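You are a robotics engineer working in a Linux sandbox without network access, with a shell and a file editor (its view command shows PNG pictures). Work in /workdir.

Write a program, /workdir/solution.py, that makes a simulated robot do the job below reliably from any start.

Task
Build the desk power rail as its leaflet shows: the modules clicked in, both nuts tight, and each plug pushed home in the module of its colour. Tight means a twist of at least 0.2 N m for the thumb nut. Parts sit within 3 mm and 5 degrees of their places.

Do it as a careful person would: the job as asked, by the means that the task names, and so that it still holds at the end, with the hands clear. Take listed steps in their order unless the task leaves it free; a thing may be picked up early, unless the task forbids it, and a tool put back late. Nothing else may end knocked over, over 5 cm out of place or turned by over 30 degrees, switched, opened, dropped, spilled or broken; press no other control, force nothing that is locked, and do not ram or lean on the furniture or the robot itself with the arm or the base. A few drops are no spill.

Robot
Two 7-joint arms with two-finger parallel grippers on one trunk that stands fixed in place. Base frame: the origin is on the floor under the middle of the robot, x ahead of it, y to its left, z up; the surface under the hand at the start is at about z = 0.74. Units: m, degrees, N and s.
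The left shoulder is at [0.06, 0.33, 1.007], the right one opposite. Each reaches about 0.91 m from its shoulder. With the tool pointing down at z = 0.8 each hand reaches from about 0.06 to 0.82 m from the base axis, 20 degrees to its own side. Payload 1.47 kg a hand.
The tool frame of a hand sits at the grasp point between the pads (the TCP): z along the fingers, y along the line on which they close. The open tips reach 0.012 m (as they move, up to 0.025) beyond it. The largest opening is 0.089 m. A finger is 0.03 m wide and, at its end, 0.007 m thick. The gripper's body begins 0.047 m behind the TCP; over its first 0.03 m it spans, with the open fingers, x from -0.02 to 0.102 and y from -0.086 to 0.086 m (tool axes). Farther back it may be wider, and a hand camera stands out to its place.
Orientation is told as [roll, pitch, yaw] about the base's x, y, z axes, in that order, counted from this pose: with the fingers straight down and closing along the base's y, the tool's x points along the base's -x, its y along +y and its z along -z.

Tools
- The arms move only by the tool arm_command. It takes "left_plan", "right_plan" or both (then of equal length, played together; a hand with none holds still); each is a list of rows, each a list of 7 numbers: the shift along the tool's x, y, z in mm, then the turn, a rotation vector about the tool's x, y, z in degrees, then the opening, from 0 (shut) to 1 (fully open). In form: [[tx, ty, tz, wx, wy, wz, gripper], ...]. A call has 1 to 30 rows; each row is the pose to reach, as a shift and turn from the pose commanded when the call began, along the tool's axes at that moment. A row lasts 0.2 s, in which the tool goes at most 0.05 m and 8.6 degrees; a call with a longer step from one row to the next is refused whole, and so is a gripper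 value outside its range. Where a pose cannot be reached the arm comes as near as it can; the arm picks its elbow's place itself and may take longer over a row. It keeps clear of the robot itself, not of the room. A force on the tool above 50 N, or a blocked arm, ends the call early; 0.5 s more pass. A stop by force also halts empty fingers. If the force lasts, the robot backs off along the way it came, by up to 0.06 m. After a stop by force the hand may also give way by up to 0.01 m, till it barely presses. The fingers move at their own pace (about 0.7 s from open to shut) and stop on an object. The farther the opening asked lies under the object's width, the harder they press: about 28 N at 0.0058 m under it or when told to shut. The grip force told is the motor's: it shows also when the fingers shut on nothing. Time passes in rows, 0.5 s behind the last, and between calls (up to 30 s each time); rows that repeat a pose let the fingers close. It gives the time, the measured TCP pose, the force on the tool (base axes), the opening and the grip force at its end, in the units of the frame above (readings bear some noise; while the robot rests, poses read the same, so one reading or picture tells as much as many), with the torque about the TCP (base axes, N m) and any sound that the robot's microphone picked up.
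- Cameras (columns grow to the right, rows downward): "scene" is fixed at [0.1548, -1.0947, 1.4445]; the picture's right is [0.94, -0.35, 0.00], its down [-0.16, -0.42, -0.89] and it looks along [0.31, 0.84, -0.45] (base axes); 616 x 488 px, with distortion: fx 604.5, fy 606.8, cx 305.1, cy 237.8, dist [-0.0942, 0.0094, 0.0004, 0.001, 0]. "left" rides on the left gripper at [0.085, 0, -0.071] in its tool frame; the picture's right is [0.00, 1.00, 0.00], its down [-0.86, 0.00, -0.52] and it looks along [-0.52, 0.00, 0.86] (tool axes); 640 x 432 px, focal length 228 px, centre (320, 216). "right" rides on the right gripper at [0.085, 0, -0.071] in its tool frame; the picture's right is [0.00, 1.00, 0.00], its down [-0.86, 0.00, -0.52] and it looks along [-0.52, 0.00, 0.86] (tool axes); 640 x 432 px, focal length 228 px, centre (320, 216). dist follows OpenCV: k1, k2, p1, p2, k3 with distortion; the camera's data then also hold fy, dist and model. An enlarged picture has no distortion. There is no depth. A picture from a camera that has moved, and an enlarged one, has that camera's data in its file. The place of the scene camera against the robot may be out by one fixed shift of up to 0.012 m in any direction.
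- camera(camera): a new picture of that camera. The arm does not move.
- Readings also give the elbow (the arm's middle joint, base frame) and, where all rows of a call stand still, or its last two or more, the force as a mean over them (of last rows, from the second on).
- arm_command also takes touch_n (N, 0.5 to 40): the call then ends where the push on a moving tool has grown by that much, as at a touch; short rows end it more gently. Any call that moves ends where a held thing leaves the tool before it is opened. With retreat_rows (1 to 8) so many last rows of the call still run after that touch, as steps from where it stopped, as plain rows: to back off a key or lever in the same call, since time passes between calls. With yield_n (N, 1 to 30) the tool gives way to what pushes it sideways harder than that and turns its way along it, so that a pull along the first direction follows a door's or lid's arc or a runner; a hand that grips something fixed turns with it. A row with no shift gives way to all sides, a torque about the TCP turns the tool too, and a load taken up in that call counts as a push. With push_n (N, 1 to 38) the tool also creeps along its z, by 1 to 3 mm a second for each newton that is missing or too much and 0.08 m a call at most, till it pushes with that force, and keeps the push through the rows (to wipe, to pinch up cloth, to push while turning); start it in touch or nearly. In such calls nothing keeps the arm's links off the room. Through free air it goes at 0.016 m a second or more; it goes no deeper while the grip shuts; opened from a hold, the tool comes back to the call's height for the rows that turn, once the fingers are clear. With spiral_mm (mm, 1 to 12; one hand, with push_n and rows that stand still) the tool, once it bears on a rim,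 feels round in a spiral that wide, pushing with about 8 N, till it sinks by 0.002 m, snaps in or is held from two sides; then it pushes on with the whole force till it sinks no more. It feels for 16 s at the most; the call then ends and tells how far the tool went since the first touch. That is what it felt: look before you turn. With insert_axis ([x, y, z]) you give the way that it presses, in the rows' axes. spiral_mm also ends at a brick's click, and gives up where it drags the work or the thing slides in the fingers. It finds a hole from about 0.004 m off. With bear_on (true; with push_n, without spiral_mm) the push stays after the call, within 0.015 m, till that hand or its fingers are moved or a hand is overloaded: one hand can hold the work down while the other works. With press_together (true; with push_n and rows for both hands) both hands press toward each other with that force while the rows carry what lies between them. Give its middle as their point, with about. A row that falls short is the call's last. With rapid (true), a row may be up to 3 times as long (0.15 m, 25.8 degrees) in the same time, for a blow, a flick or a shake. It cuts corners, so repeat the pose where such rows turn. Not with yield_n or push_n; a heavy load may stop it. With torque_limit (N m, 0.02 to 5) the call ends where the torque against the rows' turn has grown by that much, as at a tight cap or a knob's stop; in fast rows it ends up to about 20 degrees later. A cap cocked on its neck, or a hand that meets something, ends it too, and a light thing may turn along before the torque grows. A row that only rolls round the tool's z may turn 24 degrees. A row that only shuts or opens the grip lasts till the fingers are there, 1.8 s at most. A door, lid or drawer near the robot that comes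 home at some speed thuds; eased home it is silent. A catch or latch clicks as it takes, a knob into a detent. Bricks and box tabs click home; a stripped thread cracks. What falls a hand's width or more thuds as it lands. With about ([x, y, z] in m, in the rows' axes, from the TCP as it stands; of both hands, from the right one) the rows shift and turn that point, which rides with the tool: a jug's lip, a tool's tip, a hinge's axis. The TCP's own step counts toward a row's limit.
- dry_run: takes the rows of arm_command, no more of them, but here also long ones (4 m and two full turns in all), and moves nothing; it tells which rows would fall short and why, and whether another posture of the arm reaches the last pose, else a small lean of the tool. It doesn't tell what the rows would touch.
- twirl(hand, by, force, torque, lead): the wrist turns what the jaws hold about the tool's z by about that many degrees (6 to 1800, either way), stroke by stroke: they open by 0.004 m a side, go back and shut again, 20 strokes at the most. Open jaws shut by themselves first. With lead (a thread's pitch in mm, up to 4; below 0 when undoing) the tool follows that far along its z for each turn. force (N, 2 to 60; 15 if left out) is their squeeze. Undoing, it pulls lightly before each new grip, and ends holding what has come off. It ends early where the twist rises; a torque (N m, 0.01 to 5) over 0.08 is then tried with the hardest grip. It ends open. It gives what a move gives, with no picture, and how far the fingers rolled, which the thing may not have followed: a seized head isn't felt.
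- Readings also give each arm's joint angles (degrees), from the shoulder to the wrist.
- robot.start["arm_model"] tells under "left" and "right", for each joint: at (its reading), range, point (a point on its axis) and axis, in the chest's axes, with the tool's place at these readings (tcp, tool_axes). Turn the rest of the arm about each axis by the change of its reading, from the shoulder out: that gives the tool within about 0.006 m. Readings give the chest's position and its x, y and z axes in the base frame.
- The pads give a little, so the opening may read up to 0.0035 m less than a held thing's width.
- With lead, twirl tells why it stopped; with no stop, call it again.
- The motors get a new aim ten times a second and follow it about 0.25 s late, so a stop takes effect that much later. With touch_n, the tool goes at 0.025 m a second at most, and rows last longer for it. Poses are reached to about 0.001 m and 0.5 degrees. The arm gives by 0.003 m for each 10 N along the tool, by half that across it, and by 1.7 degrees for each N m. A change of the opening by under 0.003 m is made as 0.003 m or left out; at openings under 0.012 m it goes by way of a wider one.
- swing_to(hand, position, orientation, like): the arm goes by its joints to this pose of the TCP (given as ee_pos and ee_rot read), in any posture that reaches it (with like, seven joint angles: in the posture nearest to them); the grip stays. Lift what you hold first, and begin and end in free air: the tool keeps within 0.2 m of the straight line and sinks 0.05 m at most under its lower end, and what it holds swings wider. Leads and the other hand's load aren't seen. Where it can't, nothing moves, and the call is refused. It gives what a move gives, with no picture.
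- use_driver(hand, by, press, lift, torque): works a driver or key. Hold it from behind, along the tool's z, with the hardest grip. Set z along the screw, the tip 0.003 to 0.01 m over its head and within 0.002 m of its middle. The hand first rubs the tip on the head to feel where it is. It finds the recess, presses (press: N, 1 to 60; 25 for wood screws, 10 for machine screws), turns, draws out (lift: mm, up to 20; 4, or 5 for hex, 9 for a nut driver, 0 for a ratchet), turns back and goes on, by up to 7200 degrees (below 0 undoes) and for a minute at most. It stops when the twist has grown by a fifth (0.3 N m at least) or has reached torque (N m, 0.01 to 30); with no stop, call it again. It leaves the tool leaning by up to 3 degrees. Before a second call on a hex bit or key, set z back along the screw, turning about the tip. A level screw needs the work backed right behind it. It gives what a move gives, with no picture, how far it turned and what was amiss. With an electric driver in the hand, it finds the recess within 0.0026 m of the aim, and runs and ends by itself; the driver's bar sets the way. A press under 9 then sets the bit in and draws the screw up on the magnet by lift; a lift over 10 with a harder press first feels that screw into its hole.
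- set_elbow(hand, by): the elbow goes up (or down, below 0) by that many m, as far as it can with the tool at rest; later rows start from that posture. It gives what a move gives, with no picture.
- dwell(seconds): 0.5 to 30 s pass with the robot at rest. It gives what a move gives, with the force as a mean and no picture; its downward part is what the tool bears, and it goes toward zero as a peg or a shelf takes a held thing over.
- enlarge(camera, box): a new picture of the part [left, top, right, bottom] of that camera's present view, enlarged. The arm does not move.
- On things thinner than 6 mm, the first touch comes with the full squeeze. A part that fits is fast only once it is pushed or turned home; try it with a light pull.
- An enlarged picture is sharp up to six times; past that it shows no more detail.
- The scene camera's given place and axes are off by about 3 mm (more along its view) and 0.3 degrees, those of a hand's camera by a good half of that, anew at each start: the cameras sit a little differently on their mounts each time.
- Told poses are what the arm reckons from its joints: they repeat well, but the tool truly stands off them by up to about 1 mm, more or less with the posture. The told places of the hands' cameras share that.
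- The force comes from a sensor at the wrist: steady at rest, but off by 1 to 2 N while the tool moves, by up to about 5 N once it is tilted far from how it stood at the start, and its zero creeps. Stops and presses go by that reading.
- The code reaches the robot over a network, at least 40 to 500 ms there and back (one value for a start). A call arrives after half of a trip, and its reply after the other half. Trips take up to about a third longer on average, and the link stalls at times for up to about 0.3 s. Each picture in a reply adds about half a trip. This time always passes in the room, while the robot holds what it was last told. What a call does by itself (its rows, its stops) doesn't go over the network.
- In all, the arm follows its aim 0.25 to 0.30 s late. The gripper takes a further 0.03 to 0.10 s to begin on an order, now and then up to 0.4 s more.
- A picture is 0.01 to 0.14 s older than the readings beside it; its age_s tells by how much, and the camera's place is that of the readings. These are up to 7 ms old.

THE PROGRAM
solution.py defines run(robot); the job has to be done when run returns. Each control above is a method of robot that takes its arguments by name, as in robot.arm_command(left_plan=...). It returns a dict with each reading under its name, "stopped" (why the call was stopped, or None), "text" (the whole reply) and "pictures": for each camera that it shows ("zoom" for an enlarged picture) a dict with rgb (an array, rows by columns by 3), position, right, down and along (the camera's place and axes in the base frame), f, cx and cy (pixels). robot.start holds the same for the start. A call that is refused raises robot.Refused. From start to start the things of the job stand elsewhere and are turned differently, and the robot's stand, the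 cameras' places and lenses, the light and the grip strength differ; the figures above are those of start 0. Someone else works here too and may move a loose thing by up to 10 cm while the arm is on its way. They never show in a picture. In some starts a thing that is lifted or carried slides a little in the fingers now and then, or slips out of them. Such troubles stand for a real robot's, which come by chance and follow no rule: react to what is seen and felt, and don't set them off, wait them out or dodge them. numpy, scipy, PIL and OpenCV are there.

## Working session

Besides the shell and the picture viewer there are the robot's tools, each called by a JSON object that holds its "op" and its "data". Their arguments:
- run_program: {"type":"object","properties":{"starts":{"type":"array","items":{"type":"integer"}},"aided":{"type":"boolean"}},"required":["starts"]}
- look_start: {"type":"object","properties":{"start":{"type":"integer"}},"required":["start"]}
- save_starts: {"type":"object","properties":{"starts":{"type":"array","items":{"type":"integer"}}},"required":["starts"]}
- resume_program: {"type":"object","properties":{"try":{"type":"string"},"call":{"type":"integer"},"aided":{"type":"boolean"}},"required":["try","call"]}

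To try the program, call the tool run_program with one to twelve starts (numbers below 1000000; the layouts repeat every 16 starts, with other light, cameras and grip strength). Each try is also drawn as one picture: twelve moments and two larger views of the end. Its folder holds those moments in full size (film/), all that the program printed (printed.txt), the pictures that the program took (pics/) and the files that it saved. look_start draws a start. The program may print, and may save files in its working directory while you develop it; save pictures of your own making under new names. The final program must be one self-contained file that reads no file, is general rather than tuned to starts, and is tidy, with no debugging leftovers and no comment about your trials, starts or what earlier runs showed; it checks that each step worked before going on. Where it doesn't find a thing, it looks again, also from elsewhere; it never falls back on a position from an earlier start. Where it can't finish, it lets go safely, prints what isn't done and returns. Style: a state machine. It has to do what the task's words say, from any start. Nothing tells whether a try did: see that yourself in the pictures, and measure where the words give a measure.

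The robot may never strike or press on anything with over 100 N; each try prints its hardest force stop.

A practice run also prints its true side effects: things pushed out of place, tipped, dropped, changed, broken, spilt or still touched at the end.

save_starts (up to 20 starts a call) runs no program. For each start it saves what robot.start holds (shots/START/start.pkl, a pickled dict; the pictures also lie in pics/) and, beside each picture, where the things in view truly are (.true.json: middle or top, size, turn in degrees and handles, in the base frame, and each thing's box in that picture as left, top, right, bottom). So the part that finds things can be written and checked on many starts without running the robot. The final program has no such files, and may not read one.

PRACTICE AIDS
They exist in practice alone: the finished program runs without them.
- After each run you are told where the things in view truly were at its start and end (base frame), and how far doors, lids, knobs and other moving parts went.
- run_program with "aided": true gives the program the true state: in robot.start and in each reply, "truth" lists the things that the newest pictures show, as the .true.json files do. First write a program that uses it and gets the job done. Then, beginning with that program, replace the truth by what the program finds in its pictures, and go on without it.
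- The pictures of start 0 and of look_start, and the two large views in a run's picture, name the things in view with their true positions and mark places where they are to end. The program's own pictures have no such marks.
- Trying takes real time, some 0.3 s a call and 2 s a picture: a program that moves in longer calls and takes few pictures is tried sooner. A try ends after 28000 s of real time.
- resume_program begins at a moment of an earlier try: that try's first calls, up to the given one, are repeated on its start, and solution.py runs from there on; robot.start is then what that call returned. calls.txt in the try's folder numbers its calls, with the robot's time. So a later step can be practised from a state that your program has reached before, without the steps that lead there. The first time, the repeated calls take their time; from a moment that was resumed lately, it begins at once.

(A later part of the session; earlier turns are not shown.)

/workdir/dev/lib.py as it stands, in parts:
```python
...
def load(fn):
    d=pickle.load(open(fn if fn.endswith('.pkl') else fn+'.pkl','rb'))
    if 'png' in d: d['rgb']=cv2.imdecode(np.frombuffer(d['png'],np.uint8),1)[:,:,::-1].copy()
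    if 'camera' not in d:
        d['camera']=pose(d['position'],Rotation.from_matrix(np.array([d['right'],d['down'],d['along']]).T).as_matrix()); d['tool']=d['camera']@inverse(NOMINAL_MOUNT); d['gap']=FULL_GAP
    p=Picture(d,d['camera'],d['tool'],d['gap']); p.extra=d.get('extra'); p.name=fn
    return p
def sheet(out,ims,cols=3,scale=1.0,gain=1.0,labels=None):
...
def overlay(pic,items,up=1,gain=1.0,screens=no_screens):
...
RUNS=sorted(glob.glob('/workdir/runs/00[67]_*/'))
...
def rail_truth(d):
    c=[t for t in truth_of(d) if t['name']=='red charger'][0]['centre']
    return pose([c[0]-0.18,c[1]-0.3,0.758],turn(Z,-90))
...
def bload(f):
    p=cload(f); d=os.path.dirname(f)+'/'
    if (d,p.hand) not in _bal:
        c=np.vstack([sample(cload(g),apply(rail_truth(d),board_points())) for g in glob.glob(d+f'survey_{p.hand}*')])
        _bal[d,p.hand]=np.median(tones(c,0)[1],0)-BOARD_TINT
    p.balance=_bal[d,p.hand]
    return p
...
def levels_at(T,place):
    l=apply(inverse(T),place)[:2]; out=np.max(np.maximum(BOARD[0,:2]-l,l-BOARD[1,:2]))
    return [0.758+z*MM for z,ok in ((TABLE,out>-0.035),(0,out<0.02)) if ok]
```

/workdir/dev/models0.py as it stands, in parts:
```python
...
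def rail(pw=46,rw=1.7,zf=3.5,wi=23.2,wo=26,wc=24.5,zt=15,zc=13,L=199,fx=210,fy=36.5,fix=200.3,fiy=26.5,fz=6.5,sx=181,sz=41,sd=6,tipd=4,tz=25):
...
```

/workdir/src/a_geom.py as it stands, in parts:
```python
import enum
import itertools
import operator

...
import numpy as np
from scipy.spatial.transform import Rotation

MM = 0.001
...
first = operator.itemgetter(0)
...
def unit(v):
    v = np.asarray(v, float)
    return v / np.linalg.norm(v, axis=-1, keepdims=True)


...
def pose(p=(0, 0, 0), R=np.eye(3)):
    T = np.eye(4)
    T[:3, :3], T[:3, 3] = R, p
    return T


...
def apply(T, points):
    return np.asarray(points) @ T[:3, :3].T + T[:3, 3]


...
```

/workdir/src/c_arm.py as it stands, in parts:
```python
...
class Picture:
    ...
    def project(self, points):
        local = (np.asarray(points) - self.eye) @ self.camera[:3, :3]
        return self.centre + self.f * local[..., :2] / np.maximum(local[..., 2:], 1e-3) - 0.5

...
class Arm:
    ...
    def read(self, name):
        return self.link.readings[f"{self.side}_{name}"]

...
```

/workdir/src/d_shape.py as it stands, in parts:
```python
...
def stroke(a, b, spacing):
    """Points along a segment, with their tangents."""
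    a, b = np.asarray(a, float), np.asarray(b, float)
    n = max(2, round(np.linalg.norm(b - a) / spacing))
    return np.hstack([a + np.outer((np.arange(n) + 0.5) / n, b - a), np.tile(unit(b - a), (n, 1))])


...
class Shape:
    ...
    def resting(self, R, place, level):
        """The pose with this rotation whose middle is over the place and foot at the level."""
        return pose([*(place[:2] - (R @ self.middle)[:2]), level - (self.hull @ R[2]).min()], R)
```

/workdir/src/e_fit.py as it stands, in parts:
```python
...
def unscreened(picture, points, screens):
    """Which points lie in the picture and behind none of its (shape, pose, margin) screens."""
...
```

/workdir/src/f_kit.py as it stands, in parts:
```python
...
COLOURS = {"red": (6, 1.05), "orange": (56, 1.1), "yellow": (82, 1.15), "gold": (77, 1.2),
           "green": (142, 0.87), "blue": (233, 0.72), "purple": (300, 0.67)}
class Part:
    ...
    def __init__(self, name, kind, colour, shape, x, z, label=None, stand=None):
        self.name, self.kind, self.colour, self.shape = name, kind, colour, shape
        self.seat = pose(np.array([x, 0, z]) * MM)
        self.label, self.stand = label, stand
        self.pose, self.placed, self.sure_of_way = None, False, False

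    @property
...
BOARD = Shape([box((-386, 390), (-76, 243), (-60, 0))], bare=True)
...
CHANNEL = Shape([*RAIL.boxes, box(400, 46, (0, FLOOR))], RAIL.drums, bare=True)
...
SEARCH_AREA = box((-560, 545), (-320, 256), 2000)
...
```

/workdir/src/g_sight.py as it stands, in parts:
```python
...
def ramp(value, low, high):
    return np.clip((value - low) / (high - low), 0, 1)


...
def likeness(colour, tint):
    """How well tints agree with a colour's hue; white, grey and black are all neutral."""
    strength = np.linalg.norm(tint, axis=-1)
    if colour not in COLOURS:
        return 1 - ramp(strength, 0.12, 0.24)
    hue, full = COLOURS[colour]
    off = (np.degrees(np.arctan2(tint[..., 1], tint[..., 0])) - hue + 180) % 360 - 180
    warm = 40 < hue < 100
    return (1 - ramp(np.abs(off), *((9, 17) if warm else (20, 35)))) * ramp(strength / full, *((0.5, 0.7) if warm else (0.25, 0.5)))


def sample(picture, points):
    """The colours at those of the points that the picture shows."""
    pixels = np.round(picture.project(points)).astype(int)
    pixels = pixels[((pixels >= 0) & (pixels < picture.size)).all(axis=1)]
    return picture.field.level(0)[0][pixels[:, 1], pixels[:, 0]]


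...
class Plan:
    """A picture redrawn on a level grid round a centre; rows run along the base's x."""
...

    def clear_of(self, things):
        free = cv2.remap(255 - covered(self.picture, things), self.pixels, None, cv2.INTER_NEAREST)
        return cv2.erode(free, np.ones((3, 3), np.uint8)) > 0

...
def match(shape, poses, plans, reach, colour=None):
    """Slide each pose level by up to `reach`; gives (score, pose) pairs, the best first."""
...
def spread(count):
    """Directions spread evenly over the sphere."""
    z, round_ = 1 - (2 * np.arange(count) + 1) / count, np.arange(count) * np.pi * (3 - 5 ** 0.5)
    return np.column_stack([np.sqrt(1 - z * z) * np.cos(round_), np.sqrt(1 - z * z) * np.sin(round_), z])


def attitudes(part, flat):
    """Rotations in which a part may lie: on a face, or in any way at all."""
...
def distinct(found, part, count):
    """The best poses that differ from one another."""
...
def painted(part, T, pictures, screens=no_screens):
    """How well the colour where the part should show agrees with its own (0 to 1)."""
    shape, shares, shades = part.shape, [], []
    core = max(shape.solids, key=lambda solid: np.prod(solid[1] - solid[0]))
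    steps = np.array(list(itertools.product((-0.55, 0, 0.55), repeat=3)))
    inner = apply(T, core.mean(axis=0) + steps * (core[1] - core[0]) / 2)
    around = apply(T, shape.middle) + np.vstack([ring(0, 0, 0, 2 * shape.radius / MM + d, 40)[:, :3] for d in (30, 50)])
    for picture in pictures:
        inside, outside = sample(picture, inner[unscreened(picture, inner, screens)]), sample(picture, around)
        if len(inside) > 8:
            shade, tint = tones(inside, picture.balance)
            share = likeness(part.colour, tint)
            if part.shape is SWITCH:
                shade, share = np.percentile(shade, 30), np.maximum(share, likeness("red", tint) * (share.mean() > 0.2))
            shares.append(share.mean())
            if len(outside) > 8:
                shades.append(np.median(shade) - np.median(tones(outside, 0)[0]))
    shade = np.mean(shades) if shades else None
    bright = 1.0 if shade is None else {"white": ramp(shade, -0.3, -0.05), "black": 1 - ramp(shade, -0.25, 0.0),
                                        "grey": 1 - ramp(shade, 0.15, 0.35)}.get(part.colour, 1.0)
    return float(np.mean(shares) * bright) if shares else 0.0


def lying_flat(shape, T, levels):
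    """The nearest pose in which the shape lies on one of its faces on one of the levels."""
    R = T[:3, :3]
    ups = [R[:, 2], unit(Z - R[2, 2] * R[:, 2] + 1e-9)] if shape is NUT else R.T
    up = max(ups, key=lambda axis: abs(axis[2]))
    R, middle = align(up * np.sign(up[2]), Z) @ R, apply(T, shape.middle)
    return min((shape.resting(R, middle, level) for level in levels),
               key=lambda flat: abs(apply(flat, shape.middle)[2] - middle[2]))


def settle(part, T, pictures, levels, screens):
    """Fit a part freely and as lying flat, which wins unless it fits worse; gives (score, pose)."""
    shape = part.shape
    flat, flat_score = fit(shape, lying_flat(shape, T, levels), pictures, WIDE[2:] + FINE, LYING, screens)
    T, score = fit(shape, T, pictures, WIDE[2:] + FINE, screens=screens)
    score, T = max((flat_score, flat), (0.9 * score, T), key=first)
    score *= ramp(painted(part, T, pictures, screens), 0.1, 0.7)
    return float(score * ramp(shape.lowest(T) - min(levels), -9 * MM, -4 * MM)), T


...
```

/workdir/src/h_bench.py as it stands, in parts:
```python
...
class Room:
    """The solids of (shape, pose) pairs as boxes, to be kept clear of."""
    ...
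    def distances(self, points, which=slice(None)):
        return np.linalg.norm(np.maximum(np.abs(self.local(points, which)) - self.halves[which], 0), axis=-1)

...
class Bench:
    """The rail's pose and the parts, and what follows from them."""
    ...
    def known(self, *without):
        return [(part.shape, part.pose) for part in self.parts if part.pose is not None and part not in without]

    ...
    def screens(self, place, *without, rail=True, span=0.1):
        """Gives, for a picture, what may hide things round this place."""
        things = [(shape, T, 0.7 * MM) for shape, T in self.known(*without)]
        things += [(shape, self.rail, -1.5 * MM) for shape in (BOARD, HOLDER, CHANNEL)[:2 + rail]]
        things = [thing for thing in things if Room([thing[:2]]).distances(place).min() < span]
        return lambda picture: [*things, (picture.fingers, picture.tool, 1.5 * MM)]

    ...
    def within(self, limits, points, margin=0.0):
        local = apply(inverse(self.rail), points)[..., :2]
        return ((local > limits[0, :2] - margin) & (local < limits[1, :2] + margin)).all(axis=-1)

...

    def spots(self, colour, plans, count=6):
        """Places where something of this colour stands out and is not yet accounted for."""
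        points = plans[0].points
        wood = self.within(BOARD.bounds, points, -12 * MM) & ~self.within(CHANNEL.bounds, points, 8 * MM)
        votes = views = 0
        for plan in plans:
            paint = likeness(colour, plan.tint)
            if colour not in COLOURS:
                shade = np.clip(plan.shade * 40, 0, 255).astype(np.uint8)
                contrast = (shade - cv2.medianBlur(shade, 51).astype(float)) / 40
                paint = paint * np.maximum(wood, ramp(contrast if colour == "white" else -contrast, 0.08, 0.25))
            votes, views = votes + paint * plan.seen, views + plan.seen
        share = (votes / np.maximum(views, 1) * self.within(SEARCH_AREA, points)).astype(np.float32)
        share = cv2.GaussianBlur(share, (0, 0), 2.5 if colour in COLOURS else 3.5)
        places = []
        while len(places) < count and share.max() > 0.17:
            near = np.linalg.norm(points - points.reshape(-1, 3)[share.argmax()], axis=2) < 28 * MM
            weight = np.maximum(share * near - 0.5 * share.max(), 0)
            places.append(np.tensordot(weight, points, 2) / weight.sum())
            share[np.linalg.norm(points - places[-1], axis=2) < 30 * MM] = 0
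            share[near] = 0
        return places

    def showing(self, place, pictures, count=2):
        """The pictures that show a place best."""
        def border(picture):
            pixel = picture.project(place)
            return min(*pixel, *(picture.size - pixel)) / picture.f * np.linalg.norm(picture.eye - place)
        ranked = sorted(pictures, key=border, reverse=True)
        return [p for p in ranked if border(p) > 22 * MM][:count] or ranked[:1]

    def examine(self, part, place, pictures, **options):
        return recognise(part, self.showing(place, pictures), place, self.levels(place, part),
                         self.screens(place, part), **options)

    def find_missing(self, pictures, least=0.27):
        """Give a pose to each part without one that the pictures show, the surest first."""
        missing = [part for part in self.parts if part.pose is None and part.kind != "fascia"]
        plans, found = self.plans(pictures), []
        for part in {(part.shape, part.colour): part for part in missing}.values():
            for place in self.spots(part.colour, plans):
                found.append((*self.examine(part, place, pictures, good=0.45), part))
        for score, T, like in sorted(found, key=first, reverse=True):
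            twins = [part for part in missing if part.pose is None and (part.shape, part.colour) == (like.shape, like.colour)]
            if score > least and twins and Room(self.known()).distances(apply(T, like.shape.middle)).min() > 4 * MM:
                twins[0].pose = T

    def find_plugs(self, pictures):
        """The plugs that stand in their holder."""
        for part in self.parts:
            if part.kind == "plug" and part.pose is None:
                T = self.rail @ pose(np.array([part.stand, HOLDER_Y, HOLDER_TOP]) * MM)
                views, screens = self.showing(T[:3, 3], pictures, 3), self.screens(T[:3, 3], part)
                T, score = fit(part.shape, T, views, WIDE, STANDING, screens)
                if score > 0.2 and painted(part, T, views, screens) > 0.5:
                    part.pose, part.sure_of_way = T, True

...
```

```bash
cd /workdir; python3 - <<'E'
s=open('/workdir/src/h_bench.py').read()
i=s.index('    def spots('); j=s.index('    def showing(')
s=s[:i]+'''    def spots(self, colour, plans, count=4):
        """(Strength, place) pairs where something of this colour shows that is not accounted for."""
        points = plans[0].points
        wood = self.within(BOARD.bounds, points, -10 * MM) & ~self.within(CHANNEL.bounds, points, 2 * MM)
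        votes = views = 0
        for plan in plans:
            paint = likeness(colour, plan.tint)
            if colour == "white":
                paint *= ramp(plan.contrast, 0.12, 0.28)
            elif colour == "black":
                paint *= ramp(-plan.contrast, 0.25, 0.5)
            elif colour == "grey":
                paint *= wood * (1 - ramp(np.abs(plan.contrast + 0.1), 0.25, 0.45))
            votes, views = votes + paint * plan.seen, views + plan.seen
        share = (votes / np.maximum(views, 1) * self.within(SEARCH_AREA, points)).astype(np.float32)
        share = cv2.GaussianBlur(share, (0, 0), 5.5 if colour == "black" else 3.5)
        peaks = (share >= cv2.dilate(share, np.ones((13, 13), np.uint8))) & (share > 0.15)
        found = []
        for strength, place in sorted(zip(share[peaks], points[peaks]), key=first, reverse=True):
            weight = np.maximum(share * (np.linalg.norm(points - place, axis=2) < 25 * MM) - 0.5 * strength, 0)
            if all(np.linalg.norm(place - other) > 25 * MM for _, other in found):
                found.append((float(strength), np.tensordot(weight, points, 2) / weight.sum()))
        return [spot for spot in found[:count] if spot[0] > 0.4 * found[0][0]]

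    def outlines(self, part, pictures):
        """Places round where a part was last seen whose edges look like its own."""
        place, levels = part.last_seen, self.levels(part.last_seen, part)
        plans = [Plan(p, [*place[:2], np.mean(levels) + 12 * MM], 0.17, 2 * MM, self.known()) for p in self.showing(place, pictures)]
        poses = [part.shape.resting(R, place, level) for R in attitudes(part, True) for level in levels]
        found = match(part.shape, poses, plans, 0.11, part.colour)
        return [(0.4, apply(T, part.shape.middle)) for T in distinct(found, part, 3)]

'''+s[j:]
i=s.index('    def find_missing('); j=s.index('    def find_plugs(')
s=s[:i]+'''    def find_missing(self, pictures, least=0.25):
        """Give a pose to each part without one that the pictures show, the surest first."""
        missing = [part for part in self.parts if part.pose is None and part.kind != "fascia"]
        plans, found = self.plans(pictures), []
        for part in {part.looks: part for part in missing}.values():
            spots = self.spots(part.colour, plans)
            if part.last_seen is not None and part.colour not in COLOURS:
                spots += self.outlines(part, pictures)
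            for strength, place in spots:
                score, T = self.examine(part, place, pictures, good=0.45)
                found.append((score * (0.5 + 0.5 * ramp(strength, 0.15, 0.6)), T, part))
        for score, T, like in sorted(found, key=first, reverse=True):
            twins = [part for part in missing if part.pose is None and part.looks == like.looks]
            if score > least and twins and Room(self.known()).distances(apply(T, like.shape.middle)).min() > 4 * MM:
                twins[0].pose = T

'''+s[j:]
open('/workdir/src/h_bench.py','w').write(s)
s=open('/workdir/src/g_sight.py').read()
s=s.replace('''    def clear_of(self''','''    @functools.cached_property
    def contrast(self):
        """Log brightness against the wider surroundings."""
        shade = np.clip(self.shade * 40, 0, 255).astype(np.uint8)
        return (shade - cv2.medianBlur(shade, 51).astype(np.float32)) / 40

    def clear_of(self''')
s=s.replace('''{"white": ramp(shade, -0.3, -0.05), "black": 1 - ramp(shade, -0.25, 0.0),''','''{"white": ramp(shade, -0.15, 0.1), "black": 1 - ramp(shade, -0.35, -0.1),''')
open('/workdir/src/g_sight.py','w').write(s)
s=open('/workdir/src/a_geom.py').read()
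s=s.replace("import enum\n","import enum\nimport functools\n")
open('/workdir/src/a_geom.py','w').write(s)
s=open('/workdir/src/f_kit.py').read()
s=s.replace('''        self.label, self.stand = label, stand
        self.pose, self.placed, self.sure_of_way = None, False, False
''','''        self.label, self.stand, self.looks = label, stand, (shape, colour)
        self.pose = self.last_seen = None
        self.placed = self.sure_of_way = False
''')
open('/workdir/src/f_kit.py','w').write(s)
E
sed -i 's/{c:len(b.spots(c,pl)) for c in \[\*COLOURS,.white.,.grey.,.black.\]}/{c:[round(s,2) for s,_ in b.spots(c,pl)] for c in [*COLOURS,"white","grey","black"]}/' dev/t13.py
export OMP_NUM_THREADS=1 OPENBLAS_NUM_THREADS=1; (python3 dev/t13.py 0 > /tmp/c.txt 2>&1 &  python3 dev/t13.py 1 > /tmp/s.txt 2>&1; wait); cat /tmp/c.txt /tmp/s.txt | grep -v "fine\|fascia"
```

```text
   spots {'red': [0.94, 0.69], 'orange': [0.9], 'yellow': [0.86, 0.64, 0.62], 'gold': [0.85, 0.68, 0.67], 'green': [0.9], 'blue': [0.93], 'purple': [0.9], 'white': [0.92, 0.91, 0.88, 0.73], 'grey': [0.85, 0.84], 'black': [0.48, 0.45, 0.44, 0.43]}
   find 15.0s
   OFF second white socket module 129.4 [0.718 0.508 0.77 ]
007_start21/ rail 0.40 [0.6 1.7 0.4] -89.92 0.8s
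   spots {'red': [0.92, 0.61], 'orange': [0.92], 'yellow': [0.92, 0.66, 0.66], 'gold': [0.92, 0.69, 0.69], 'green': [0.89], 'blue': [0.94], 'purple': [0.9], 'white': [0.91, 0.9, 0.73, 0.62], 'grey': [0.88, 0.86], 'black': [0.44, 0.42, 0.38, 0.36]}
   find 16.6s
   OFF second white socket module 190.3 [0.71  0.546 0.78 ]
   OFF red socket module 10.4 [0.7   0.472 0.763]
   OFF blank module 586.5 [0.598 0.385 0.771]
007_start26/ rail 0.45 [2.9 0.2 3. ] -89.71 0.8s
   spots {'red': [0.93, 0.71], 'orange': [0.78], 'yellow': [0.89, 0.67, 0.63], 'gold': [0.89, 0.71, 0.66], 'green': [0.92], 'blue': [0.9], 'purple': [0.91], 'white': [0.93, 0.88, 0.81, 0.56], 'grey': [0.86, 0.85], 'black': [0.5, 0.42, 0.39, 0.38]}
   find 14.1s
007_start30/ rail 0.45 [ 0.9 -1.8  3.7] -90.08 0.8s
   spots {'red': [0.98], 'orange': [0.91], 'yellow': [0.96, 0.63, 0.55], 'gold': [0.96, 0.67, 0.55], 'green': [0.84], 'blue': [0.88], 'purple': [0.86], 'white': [0.91, 0.91, 0.89, 0.58], 'grey': [0.86, 0.85], 'black': [0.94, 0.4, 0.39, 0.38]}
   find 14.0s
007_start18/ rail 0.48 [-1.4  1.2  1.6] -90.06 0.8s
   spots {'red': [0.98, 0.6], 'orange': [0.77], 'yellow': [0.93, 0.65, 0.63], 'gold': [0.93, 0.68, 0.64], 'green': [0.9], 'blue': [0.9], 'purple': [0.91], 'white': [0.9, 0.87, 0.86, 0.68], 'grey': [0.85, 0.84], 'black': [0.41, 0.39, 0.37, 0.35]}
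   find 14.0s
   OFF first white socket module 7.4 [0.606 0.274 0.779]
007_start25/ rail 0.45 [-0.9 -0.3 -1. ] -90.02 0.8s
   spots {'red': [0.93, 0.59], 'orange': [0.89], 'yellow': [0.74, 0.64, 0.64], 'gold': [0.69, 0.68, 0.68], 'green': [0.9], 'blue': [0.89], 'purple': [0.91], 'white': [0.92, 0.87, 0.79, 0.69], 'grey': [0.85, 0.85], 'black': [0.43, 0.43, 0.33, 0.3]}
   find 17.0s
007_start28/ rail 0.42 [2.6 1.9 2.4] -89.81 0.8s
   spots {'red': [0.93, 0.55], 'orange': [0.98], 'yellow': [0.93, 0.63, 0.45], 'gold': [0.93, 0.66, 0.47], 'green': [0.9], 'blue': [0.91], 'purple': [0.9], 'white': [0.91, 0.83, 0.78, 0.62], 'grey': [0.84, 0.83], 'black': [0.58, 0.4, 0.4, 0.39]}
   find 15.0s
   OFF first white socket module 6.7 [0.541 0.272 0.778]
   OFF second white socket module 165.8 [0.706 0.466 0.772]
   OFF second thumb nut 132.8 [ 0.63  -0.375  0.749]
```

```bash
cd /workdir; cat > dev/t16.py <<'E'
exec(open('/workdir/dev/lib.py').read())
ims=[];lab=[]
for d in [RUNS[0],RUNS[2],RUNS[5]]:
    b=Bench(); b.rail=rail_truth(d); sv=[bload(f) for f in sorted(glob.glob(d+'survey*'))]
    b.find_plugs(sv); b.parts[12].pose=b.rail@pose([0,0.095,0]); pl=b.plans(sv)
    for k in (1,4,13):
        part=b.parts[k]
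        for st,place in b.spots(part.colour,pl):
            s,T=b.examine(part,place,sv,good=0.45); ps=b.showing(place,sv); p=ps[0]
            im=overlay(p,[(part.shape,T)],up=2,screens=b.screens(place,part)); u,v=(p.project(place)*2).astype(int)
            im=cv2.copyMakeBorder(im,100,100,100,100,0)[v+20:v+180,u+20:u+180]
            ims.append(im); lab.append('%s %.2f st%.2f n%d'%(part.name[-12:-7],s,st,len(ps)))
        while len(ims)%4: ims.append(ims[-1]*0); lab.append('')
sheet('a',ims,cols=12,labels=lab)
E
python3 dev/t16.py
```

```text
(no output)
```

View /workdir/view/a.png

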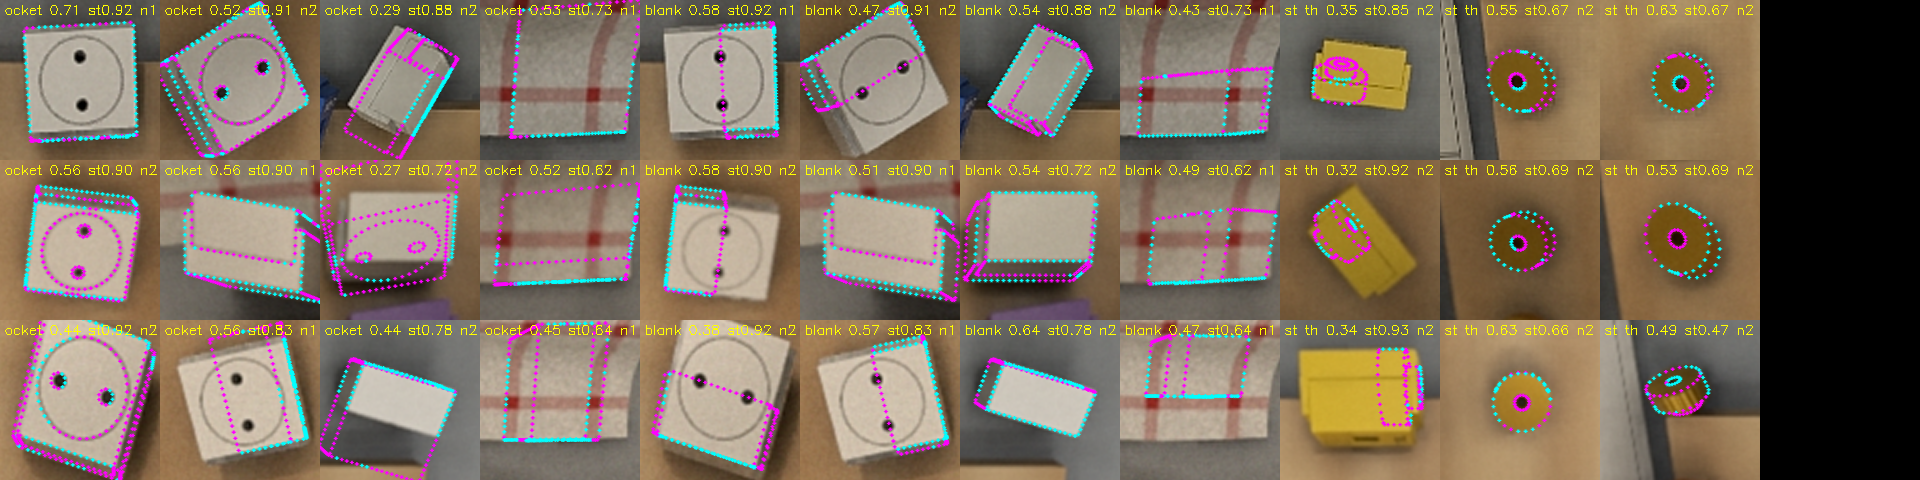

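```bash
cd /workdir; python3 - <<'E'
s=open('/workdir/src/g_sight.py').read()
i=s.index('def lying_flat(')
s=s[:i]+'''def outlined(shape, T, pictures, screens):
    """The share of the shape's outline across which the colour changes."""
    changes = []
    for picture in pictures:
        points = apply(T, shape.hull)
        loop = points[cv2.convexHull(picture.project(points).astype(np.float32), returnPoints=False)[:, 0]]
        lines = np.vstack([stroke(a, b + 1e-9, 3 * MM) for a, b in zip(loop, np.roll(loop, 1, axis=0))])
        weight = np.concatenate([np.full(max(2, round(d / 3 / MM)), d / max(2, round(d / 3 / MM)))
                                 for d in np.linalg.norm(loop - np.roll(loop, 1, axis=0), axis=1)])
        across = 2.5 * MM * unit(np.cross(lines[:, 3:], picture.eye - lines[:, :3]))
        sides = [lines[:, :3] + s * across + 3 * MM * unit(picture.eye - lines[:, :3]) for s in (-1, 1)]
        keep = unscreened(picture, sides[0], screens) & unscreened(picture, sides[1], screens)
        a, b = (np.log(sample(picture, side[keep]) + 4) for side in sides)
        changes.append(np.column_stack([ramp(np.linalg.norm(a - b, axis=1), 0.07, 0.2), weight[keep]]))
    change, weight = np.vstack(changes).T
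    return float(change @ weight / (weight.sum() + 10 * MM))


'''+s[i:]
s=s.replace('''    score *= ramp(painted(part, T, pictures, screens), 0.1, 0.7)
''','''    score *= ramp(painted(part, T, pictures, screens), *((0.5, 0.92) if part.colour == "white" else (0.1, 0.7)))
    score *= 0.3 + 0.7 * ramp(outlined(shape, T, pictures, screens), 0.5, 0.82)
''')
open('/workdir/src/g_sight.py','w').write(s)
s=open('/workdir/src/h_bench.py').read()
s=s.replace('''                paint *= ramp(-plan.contrast, 0.25, 0.5)
''','''                paint = np.maximum(paint * ramp(-plan.contrast, 0.25, 0.5), 0.5 * likeness("red", plan.tint))
''')
open('/workdir/src/h_bench.py','w').write(s)
s=open('/workdir/dev/t16.py').read()
s=s.replace("for k in (1,4,13)","for k in (0,1,4,13)").replace("'%s %.2f st%.2f n%d'%(part.name[-12:-7],s,st,len(ps))","'%.2f st%.2f o%.2f p%.2f'%(s,st,outlined(part.shape,T,ps,b.screens(place,part)),painted(part,T,ps))").replace("cols=12","cols=8").replace("v+20:v+180,u+20:u+180","v+20:v+180,u:u+200")
open('/workdir/dev/t16.py','w').write(s)
E
python3 dev/t16.py
```

```text
(no output)
```

View /workdir/view/a.png

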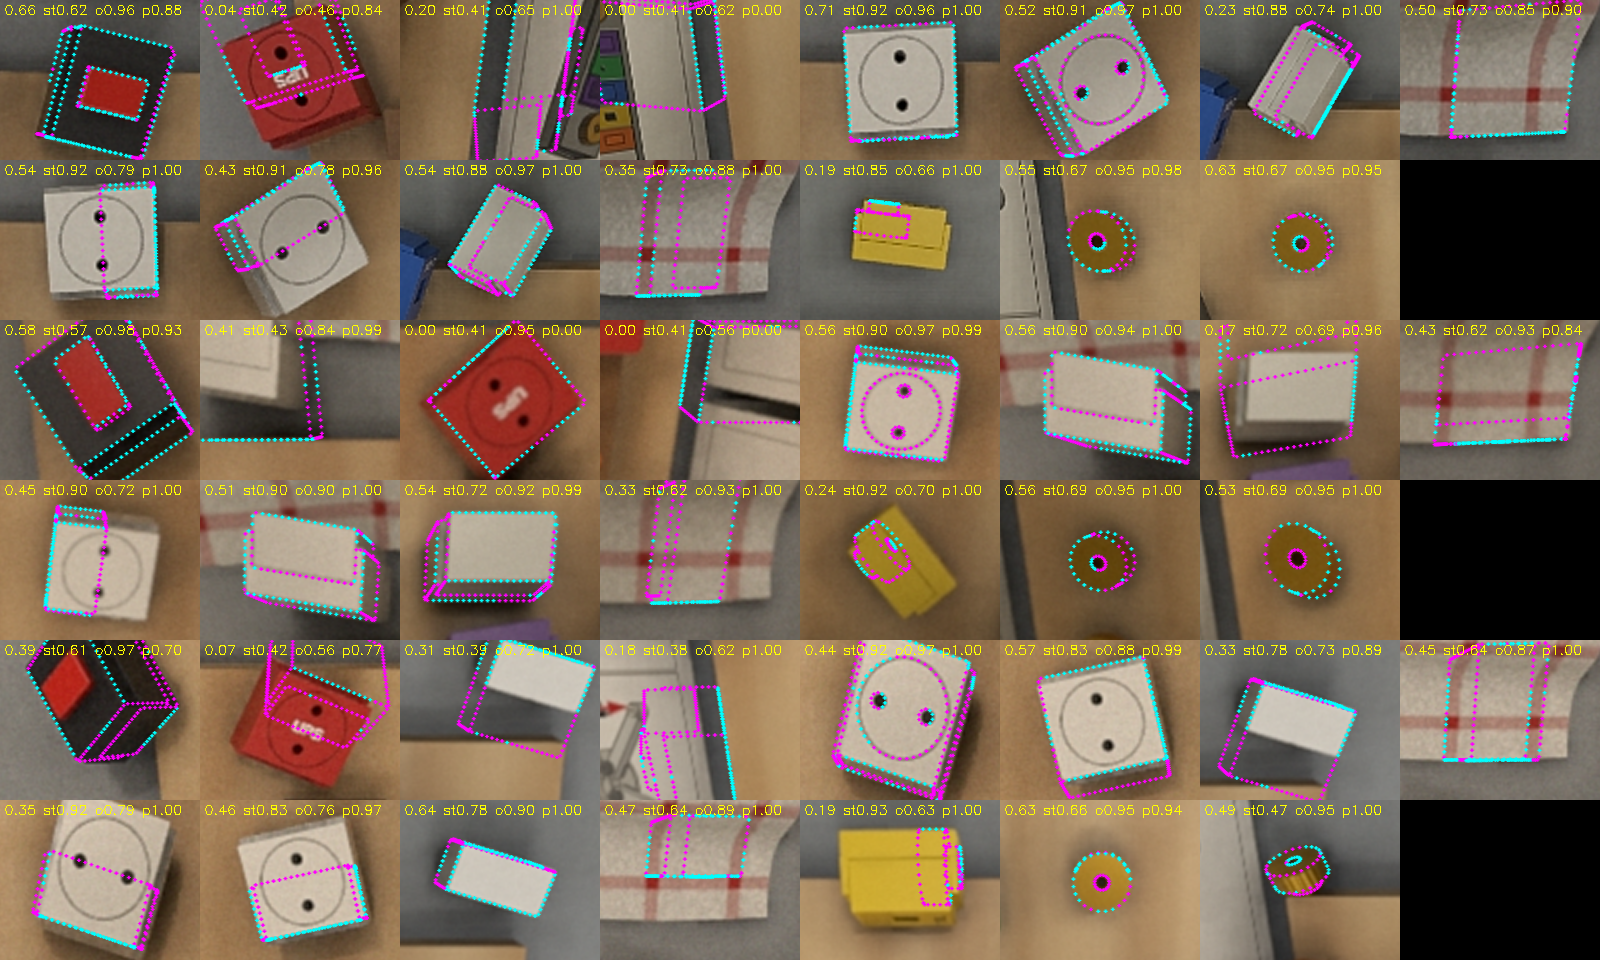

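```bash
cd /workdir; python3 - <<'E'
s=open('/workdir/src/g_sight.py').read()
s=s.replace("steps = np.array(list(itertools.product((-0.55, 0, 0.55), repeat=3)))","steps = np.vstack([scale * spread(40) for scale in (0.45, 0.8)])")
s=s.replace("if len(inside) > 8:","if len(inside) > 20:")
s=s.replace("return 1 - ramp(strength, 0.12, 0.24)","return 1 - ramp(strength, *((0.07, 0.17) if colour == \"white\" else (0.12, 0.24)))")
s=s.replace("ramp(outlined(shape, T, pictures, screens), 0.5, 0.82)","ramp(outlined(shape, T, pictures, screens), 0.55, 0.88)")
i=s.index("        lines = np.vstack([stroke(a, b + 1e-9"); j=s.index("        across = 2.5 * MM")
s=s[:i]+'''        way = np.append(0, np.cumsum(np.linalg.norm(np.roll(loop, -1, axis=0) - loop, axis=1)))
        marks = np.linspace(0, way[-1], 60, endpoint=False)
        loop = np.column_stack([np.interp(marks, way, np.append(values, values[0])) for values in loop.T])
        toward = unit(picture.eye - loop)
        across = unit(np.cross(np.roll(loop, 1, axis=0) - np.roll(loop, -1, axis=0), toward))
        sides = [loop + (side * 2.5 * across + 3 * toward) * MM for side in (-1, 1)]
        keep = unscreened(picture, sides[0], screens) & unscreened(picture, sides[1], screens)
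        a, b = (np.log(sample(picture, side[keep]) + 4) for side in sides)
        changes += list(ramp(np.linalg.norm(a - b, axis=1), 0.07, 0.2))
    return sum(changes) / (len(changes) + 2)


'''+s[s.index("def lying_flat("):]
open('/workdir/src/g_sight.py','w').write(s)
s=open('/workdir/src/h_bench.py').read()
i=s.index('    def find_missing('); j=s.index('    def find_plugs(')
s=s[:i]+'''    def find_missing(self, pictures, least=0.2):
        """Share out the things that the pictures show among the parts that have no pose."""
        missing = [part for part in self.parts if part.pose is None and part.kind != "fascia"]
        plans, places, found = self.plans(pictures), [], {}
        for part in {part.looks: part for part in missing}.values():
            spots = self.spots(part.colour, plans)
            if part.last_seen is not None and part.colour not in COLOURS:
                spots += self.outlines(part, pictures)
            for strength, place in spots:
                score, T = self.examine(part, place, pictures, good=0.45)
                middle = apply(T, part.shape.middle)
                if score > least and Room(self.known() + [(CHANNEL, self.rail)]).distances(middle).min() > 2 * MM:
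                    k = next((k for k, other in enumerate(places) if np.linalg.norm(other - middle) < 21 * MM), len(places))
                    places[k:k + 1] = places[k:k + 1] or [middle]
                    entry = score * (0.3 + 0.7 * ramp(strength, 0.1, 0.85)), T
                    found[part.looks, k] = max(entry, found.get((part.looks, k), entry), key=first)
        scores = np.array([[found.get((part.looks, k), [0])[0] for k in range(len(places))] for part in missing])
        for i, k in zip(*linear_sum_assignment(scores.reshape(len(missing), -1), maximize=True)):
            if scores[i, k]:
                missing[i].pose = found[missing[i].looks, k][1]

'''+s[j:]
open('/workdir/src/h_bench.py','w').write(s)
s=open('/workdir/src/a_geom.py').read()
s=s.replace("from scipy.spatial","from scipy.optimize import linear_sum_assignment\nfrom scipy.spatial")
open('/workdir/src/a_geom.py','w').write(s)
E
export OMP_NUM_THREADS=1 OPENBLAS_NUM_THREADS=1; (python3 dev/t13.py 0 > /tmp/c.txt 2>&1 &  python3 dev/t13.py 1 > /tmp/s.txt 2>&1; wait); cat /tmp/c.txt /tmp/s.txt | grep -v "fine\|fascia" | sed "s/'red'.*'white'/white/"; (python3 dev/t16.py & python3 dev/t11.py close | grep -v "tilt 180/0"; wait)
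```

```text
   spots {white: [0.92, 0.91, 0.87, 0.71], 'grey': [0.85, 0.84], 'black': [0.62, 0.45, 0.44, 0.43]}
   find 17.7s
007_start21/ rail 0.40 [0.6 1.7 0.4] -89.92 0.7s
   spots {white: [0.91, 0.9, 0.72, 0.6], 'grey': [0.88, 0.86], 'black': [0.58, 0.44, 0.42, 0.38]}
   find 16.8s
   OFF red socket module 10.4 [0.7   0.472 0.763]
007_start26/ rail 0.45 [2.9 0.2 3. ] -89.71 0.9s
   spots {white: [0.93, 0.87, 0.81, 0.56], 'grey': [0.86, 0.85], 'black': [0.56, 0.51, 0.41, 0.39]}
   find 16.0s
007_start30/ rail 0.45 [ 0.9 -1.8  3.7] -90.08 0.8s
   spots {white: [0.91, 0.91, 0.89, 0.57], 'grey': [0.86, 0.85], 'black': [0.94, 0.44, 0.4, 0.39]}
   find 15.4s
007_start18/ rail 0.48 [-1.4  1.2  1.6] -90.06 0.9s
   spots {white: [0.9, 0.87, 0.86, 0.67], 'grey': [0.85, 0.84], 'black': [0.54, 0.44, 0.41, 0.37]}
   find 15.0s
007_start25/ rail 0.45 [-0.9 -0.3 -1. ] -90.02 0.8s
   spots {white: [0.91, 0.87, 0.79, 0.67], 'grey': [0.85, 0.85], 'black': [0.6, 0.43, 0.42, 0.33]}
   find 17.0s
007_start28/ rail 0.42 [2.6 1.9 2.4] -89.81 0.8s
   spots {white: [0.91, 0.83, 0.78, 0.6], 'grey': [0.84, 0.83], 'black': [0.63, 0.42, 0.4, 0.4]}
   find 18.5s
   OFF second white socket module 6.7 [0.541 0.272 0.778]Traceback (most recent call last):
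  File "/workdir/dev/t11.py", line 12, in <module>
    s,T=recognise(part,pics,c+rng.uniform(-8,8,3)*MM,levels_at(T0,c))
                                                     ~~~~~~~~~^^^^^^
  File "<string>", line 128, in levels_at
TypeError: 'Shape' object is not subscriptable
```

```bash
cd /workdir; sed -i 's/BOARD\[0,:2\]/BOARD.bounds[0,:2]/; s/BOARD\[1,:2\]/BOARD.bounds[1,:2]/' dev/lib.py; export OMP_NUM_THREADS=1 OPENBLAS_NUM_THREADS=1; python3 dev/t11.py close | grep -v "tilt 180/0"; python3 - <<'E'
import pickle
s=pickle.load(open('/workdir/shots/0/start.pkl','rb'))
print(s.keys()); print(s['arm_model']['left']['range'], s['arm_model']['left']['axis'], s['arm_model']['left']['point'])
E
cat runs/009_start0/printed.txt | tail -40 | cut -c1-250; tail -30 runs/009_start0/calls.txt | cut -c1-200
```

```text
BAD 006_start0/part_right6_0.pkl end block 2 score 0.61 [-0.7 -1.6 -2.5] tilt 1/0 paint 0.98 0.2s
99 bad 6.0 score pct [0.4192 0.5335 0.591  0.6388 0.6889] time 0.33751218246691156 1.6710789203643799
dict_keys(['stopped', 'text', 'time', 'left_ee_pos', 'left_ee_rot', 'left_contact_force', 'left_moment', 'left_finger_gap', 'left_gripper_force', 'left_joint angles', 'left_elbow', 'right_ee_pos', 'right_ee_rot', 'right_contact_force', 'right_moment', 'right_finger_gap', 'right_gripper_force', 'right_joint angles', 'right_elbow', 'chest position', 'chest axes', 'pictures', 'arm_model'])
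[[-175.0, 175.0], [-116.0, 118.0], [-175.0, 175.0], [-3.0, 181.0], [-175.0, 175.0], [-95.0, 178.0], [-175.0, 175.0]] [[0.0, 0.0, -1.0], [0.9814, 0.1922, 0.0], [0.1202, -0.6138, -0.7803], [0.5834, 0.6796, -0.4447], [-0.7353, 0.6745, 0.0661], [0.676, 0.7369, 0.0007], [0.0003, -0.0013, 1.0]] [[0.06, 0.33, 0.0], [0.06, 0.33, 0.0], [0.0248, 0.5098, 0.2286], [0.067, 0.4888, 0.2517], [0.3455, 0.2801, 0.2983], [0.3455, 0.2801, 0.2983], [0.4015, 0.2288, 0.2012]]
GOTO 40.5 [0.36 0.42 1.  ] t 78.5 [0.3586, 0.4188, 0.9857] [-0.3, 0.4, 180.0] F [-0.2, 0.3, 0.2] M [-0.04, -0.04, 0.0] gap 0.0556 0.1 q [22, -39, -32, 143, -20, 73, 3] None []
GOTO 6.2 [ 0.743      -0.161       0.89426195] t 114.3 [0.7425, -0.1605, 0.8876] [-0.3, -0.4, -163.0] F [0.2, 0.0, 0.2] M [0.0, 0.02, 0.01] gap 0.0556 0.1 q [11, 59, 7, 40, -6, 82, -1] None []
GOTO -90.0 [0.53       0.246      0.90226195] t 127.5 [0.5714, 0.1624, 0.8954] [0.1, -0.5, 112.0] F [0.2, 0.0, -0.2] M [0.0, 0.02, 0.01] gap 0.0452 27.7 q [45, 64, -4, 30, 4, 86, 111] None ['right hand out of reach, approached as far as the arm can: 
GOTO 59.5 [ 0.681      -0.211       0.88834534] t 164.9 [0.6798, -0.2118, 0.8812] [-0.1, -0.4, 179.6] F [-0.1, 0.2, 0.4] M [-0.01, -0.02, 0.01] gap 0.0624 0.0 q [9, 36, 3, 80, -2, 64, 12] None []
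GOTO 68.3 [ 0.53       -0.116       0.89634534] t 177.0 [0.5289, -0.1165, 0.8908] [-0.1, -0.3, -179.9] F [0.3, 0.0, -0.4] M [0.0, 0.03, 0.0] gap 0.0256 27.2 q [18, 14, 7, 113, -2, 54, 26] None []
GOTO 50.4 [0.71       0.365      0.91687553] t 347.4 [0.7097, 0.3634, 0.9046] [-0.2, 0.3, -180.0] F [-0.4, 0.6, -0.2] M [-0.08, -0.09, 0.0] gap 0.0556 0.0 q [18, 43, -32, 71, 22, 71, -14] None []
GOTO 75.4 [0.53       0.065      0.91187553] t 360.8 [0.5297, 0.0632, 0.8968] [-0.4, 0.3, 180.0] F [-0.4, 0.5, -0.3] M [-0.06, -0.08, 0.01] gap 0.0239 27.3 q [56, 20, -30, 107, 11, 56, 22] None []
GOTO 57.0 [0.71      0.305     0.8937819] t 379.5 [0.7102, 0.3042, 0.8767] [-0.4, -0.2, 179.8] F [-0.2, 0.2, -0.2] M [-0.02, -0.06, 0.01] gap 0.0344 0.0 q [21, 44, -29, 73, 21, 68, -9] None []
133 387.9 s camera
134 389.9 s arm_command
135 391.7 s arm_command
136 392.9 s arm_command
137 395.2 s arm_command
138 397.3 s arm_command
139 398.4 s arm_command
140 400.4 s arm_command
141 401.5 s arm_command
142 403.1 s arm_command
143 404.9 s arm_command
144 405.1 s enlarge
145 405.3 s camera
146 407.2 s arm_command
147 408.8 s arm_command
148 409.9 s arm_command
149 412.1 s arm_command
150 414.3 s arm_command
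151 415.1 s arm_command
152 417.2 s arm_command
153 418.3 s arm_command
154 419.8 s arm_command
155 421.7 s arm_command
156 421.9 s enlarge
157 422.1 s camera
158 424.0 s arm_command
159 425.8 s arm_command
160 426.9 s arm_command
161 429.2 s arm_command
162 433.2 s arm_command
```

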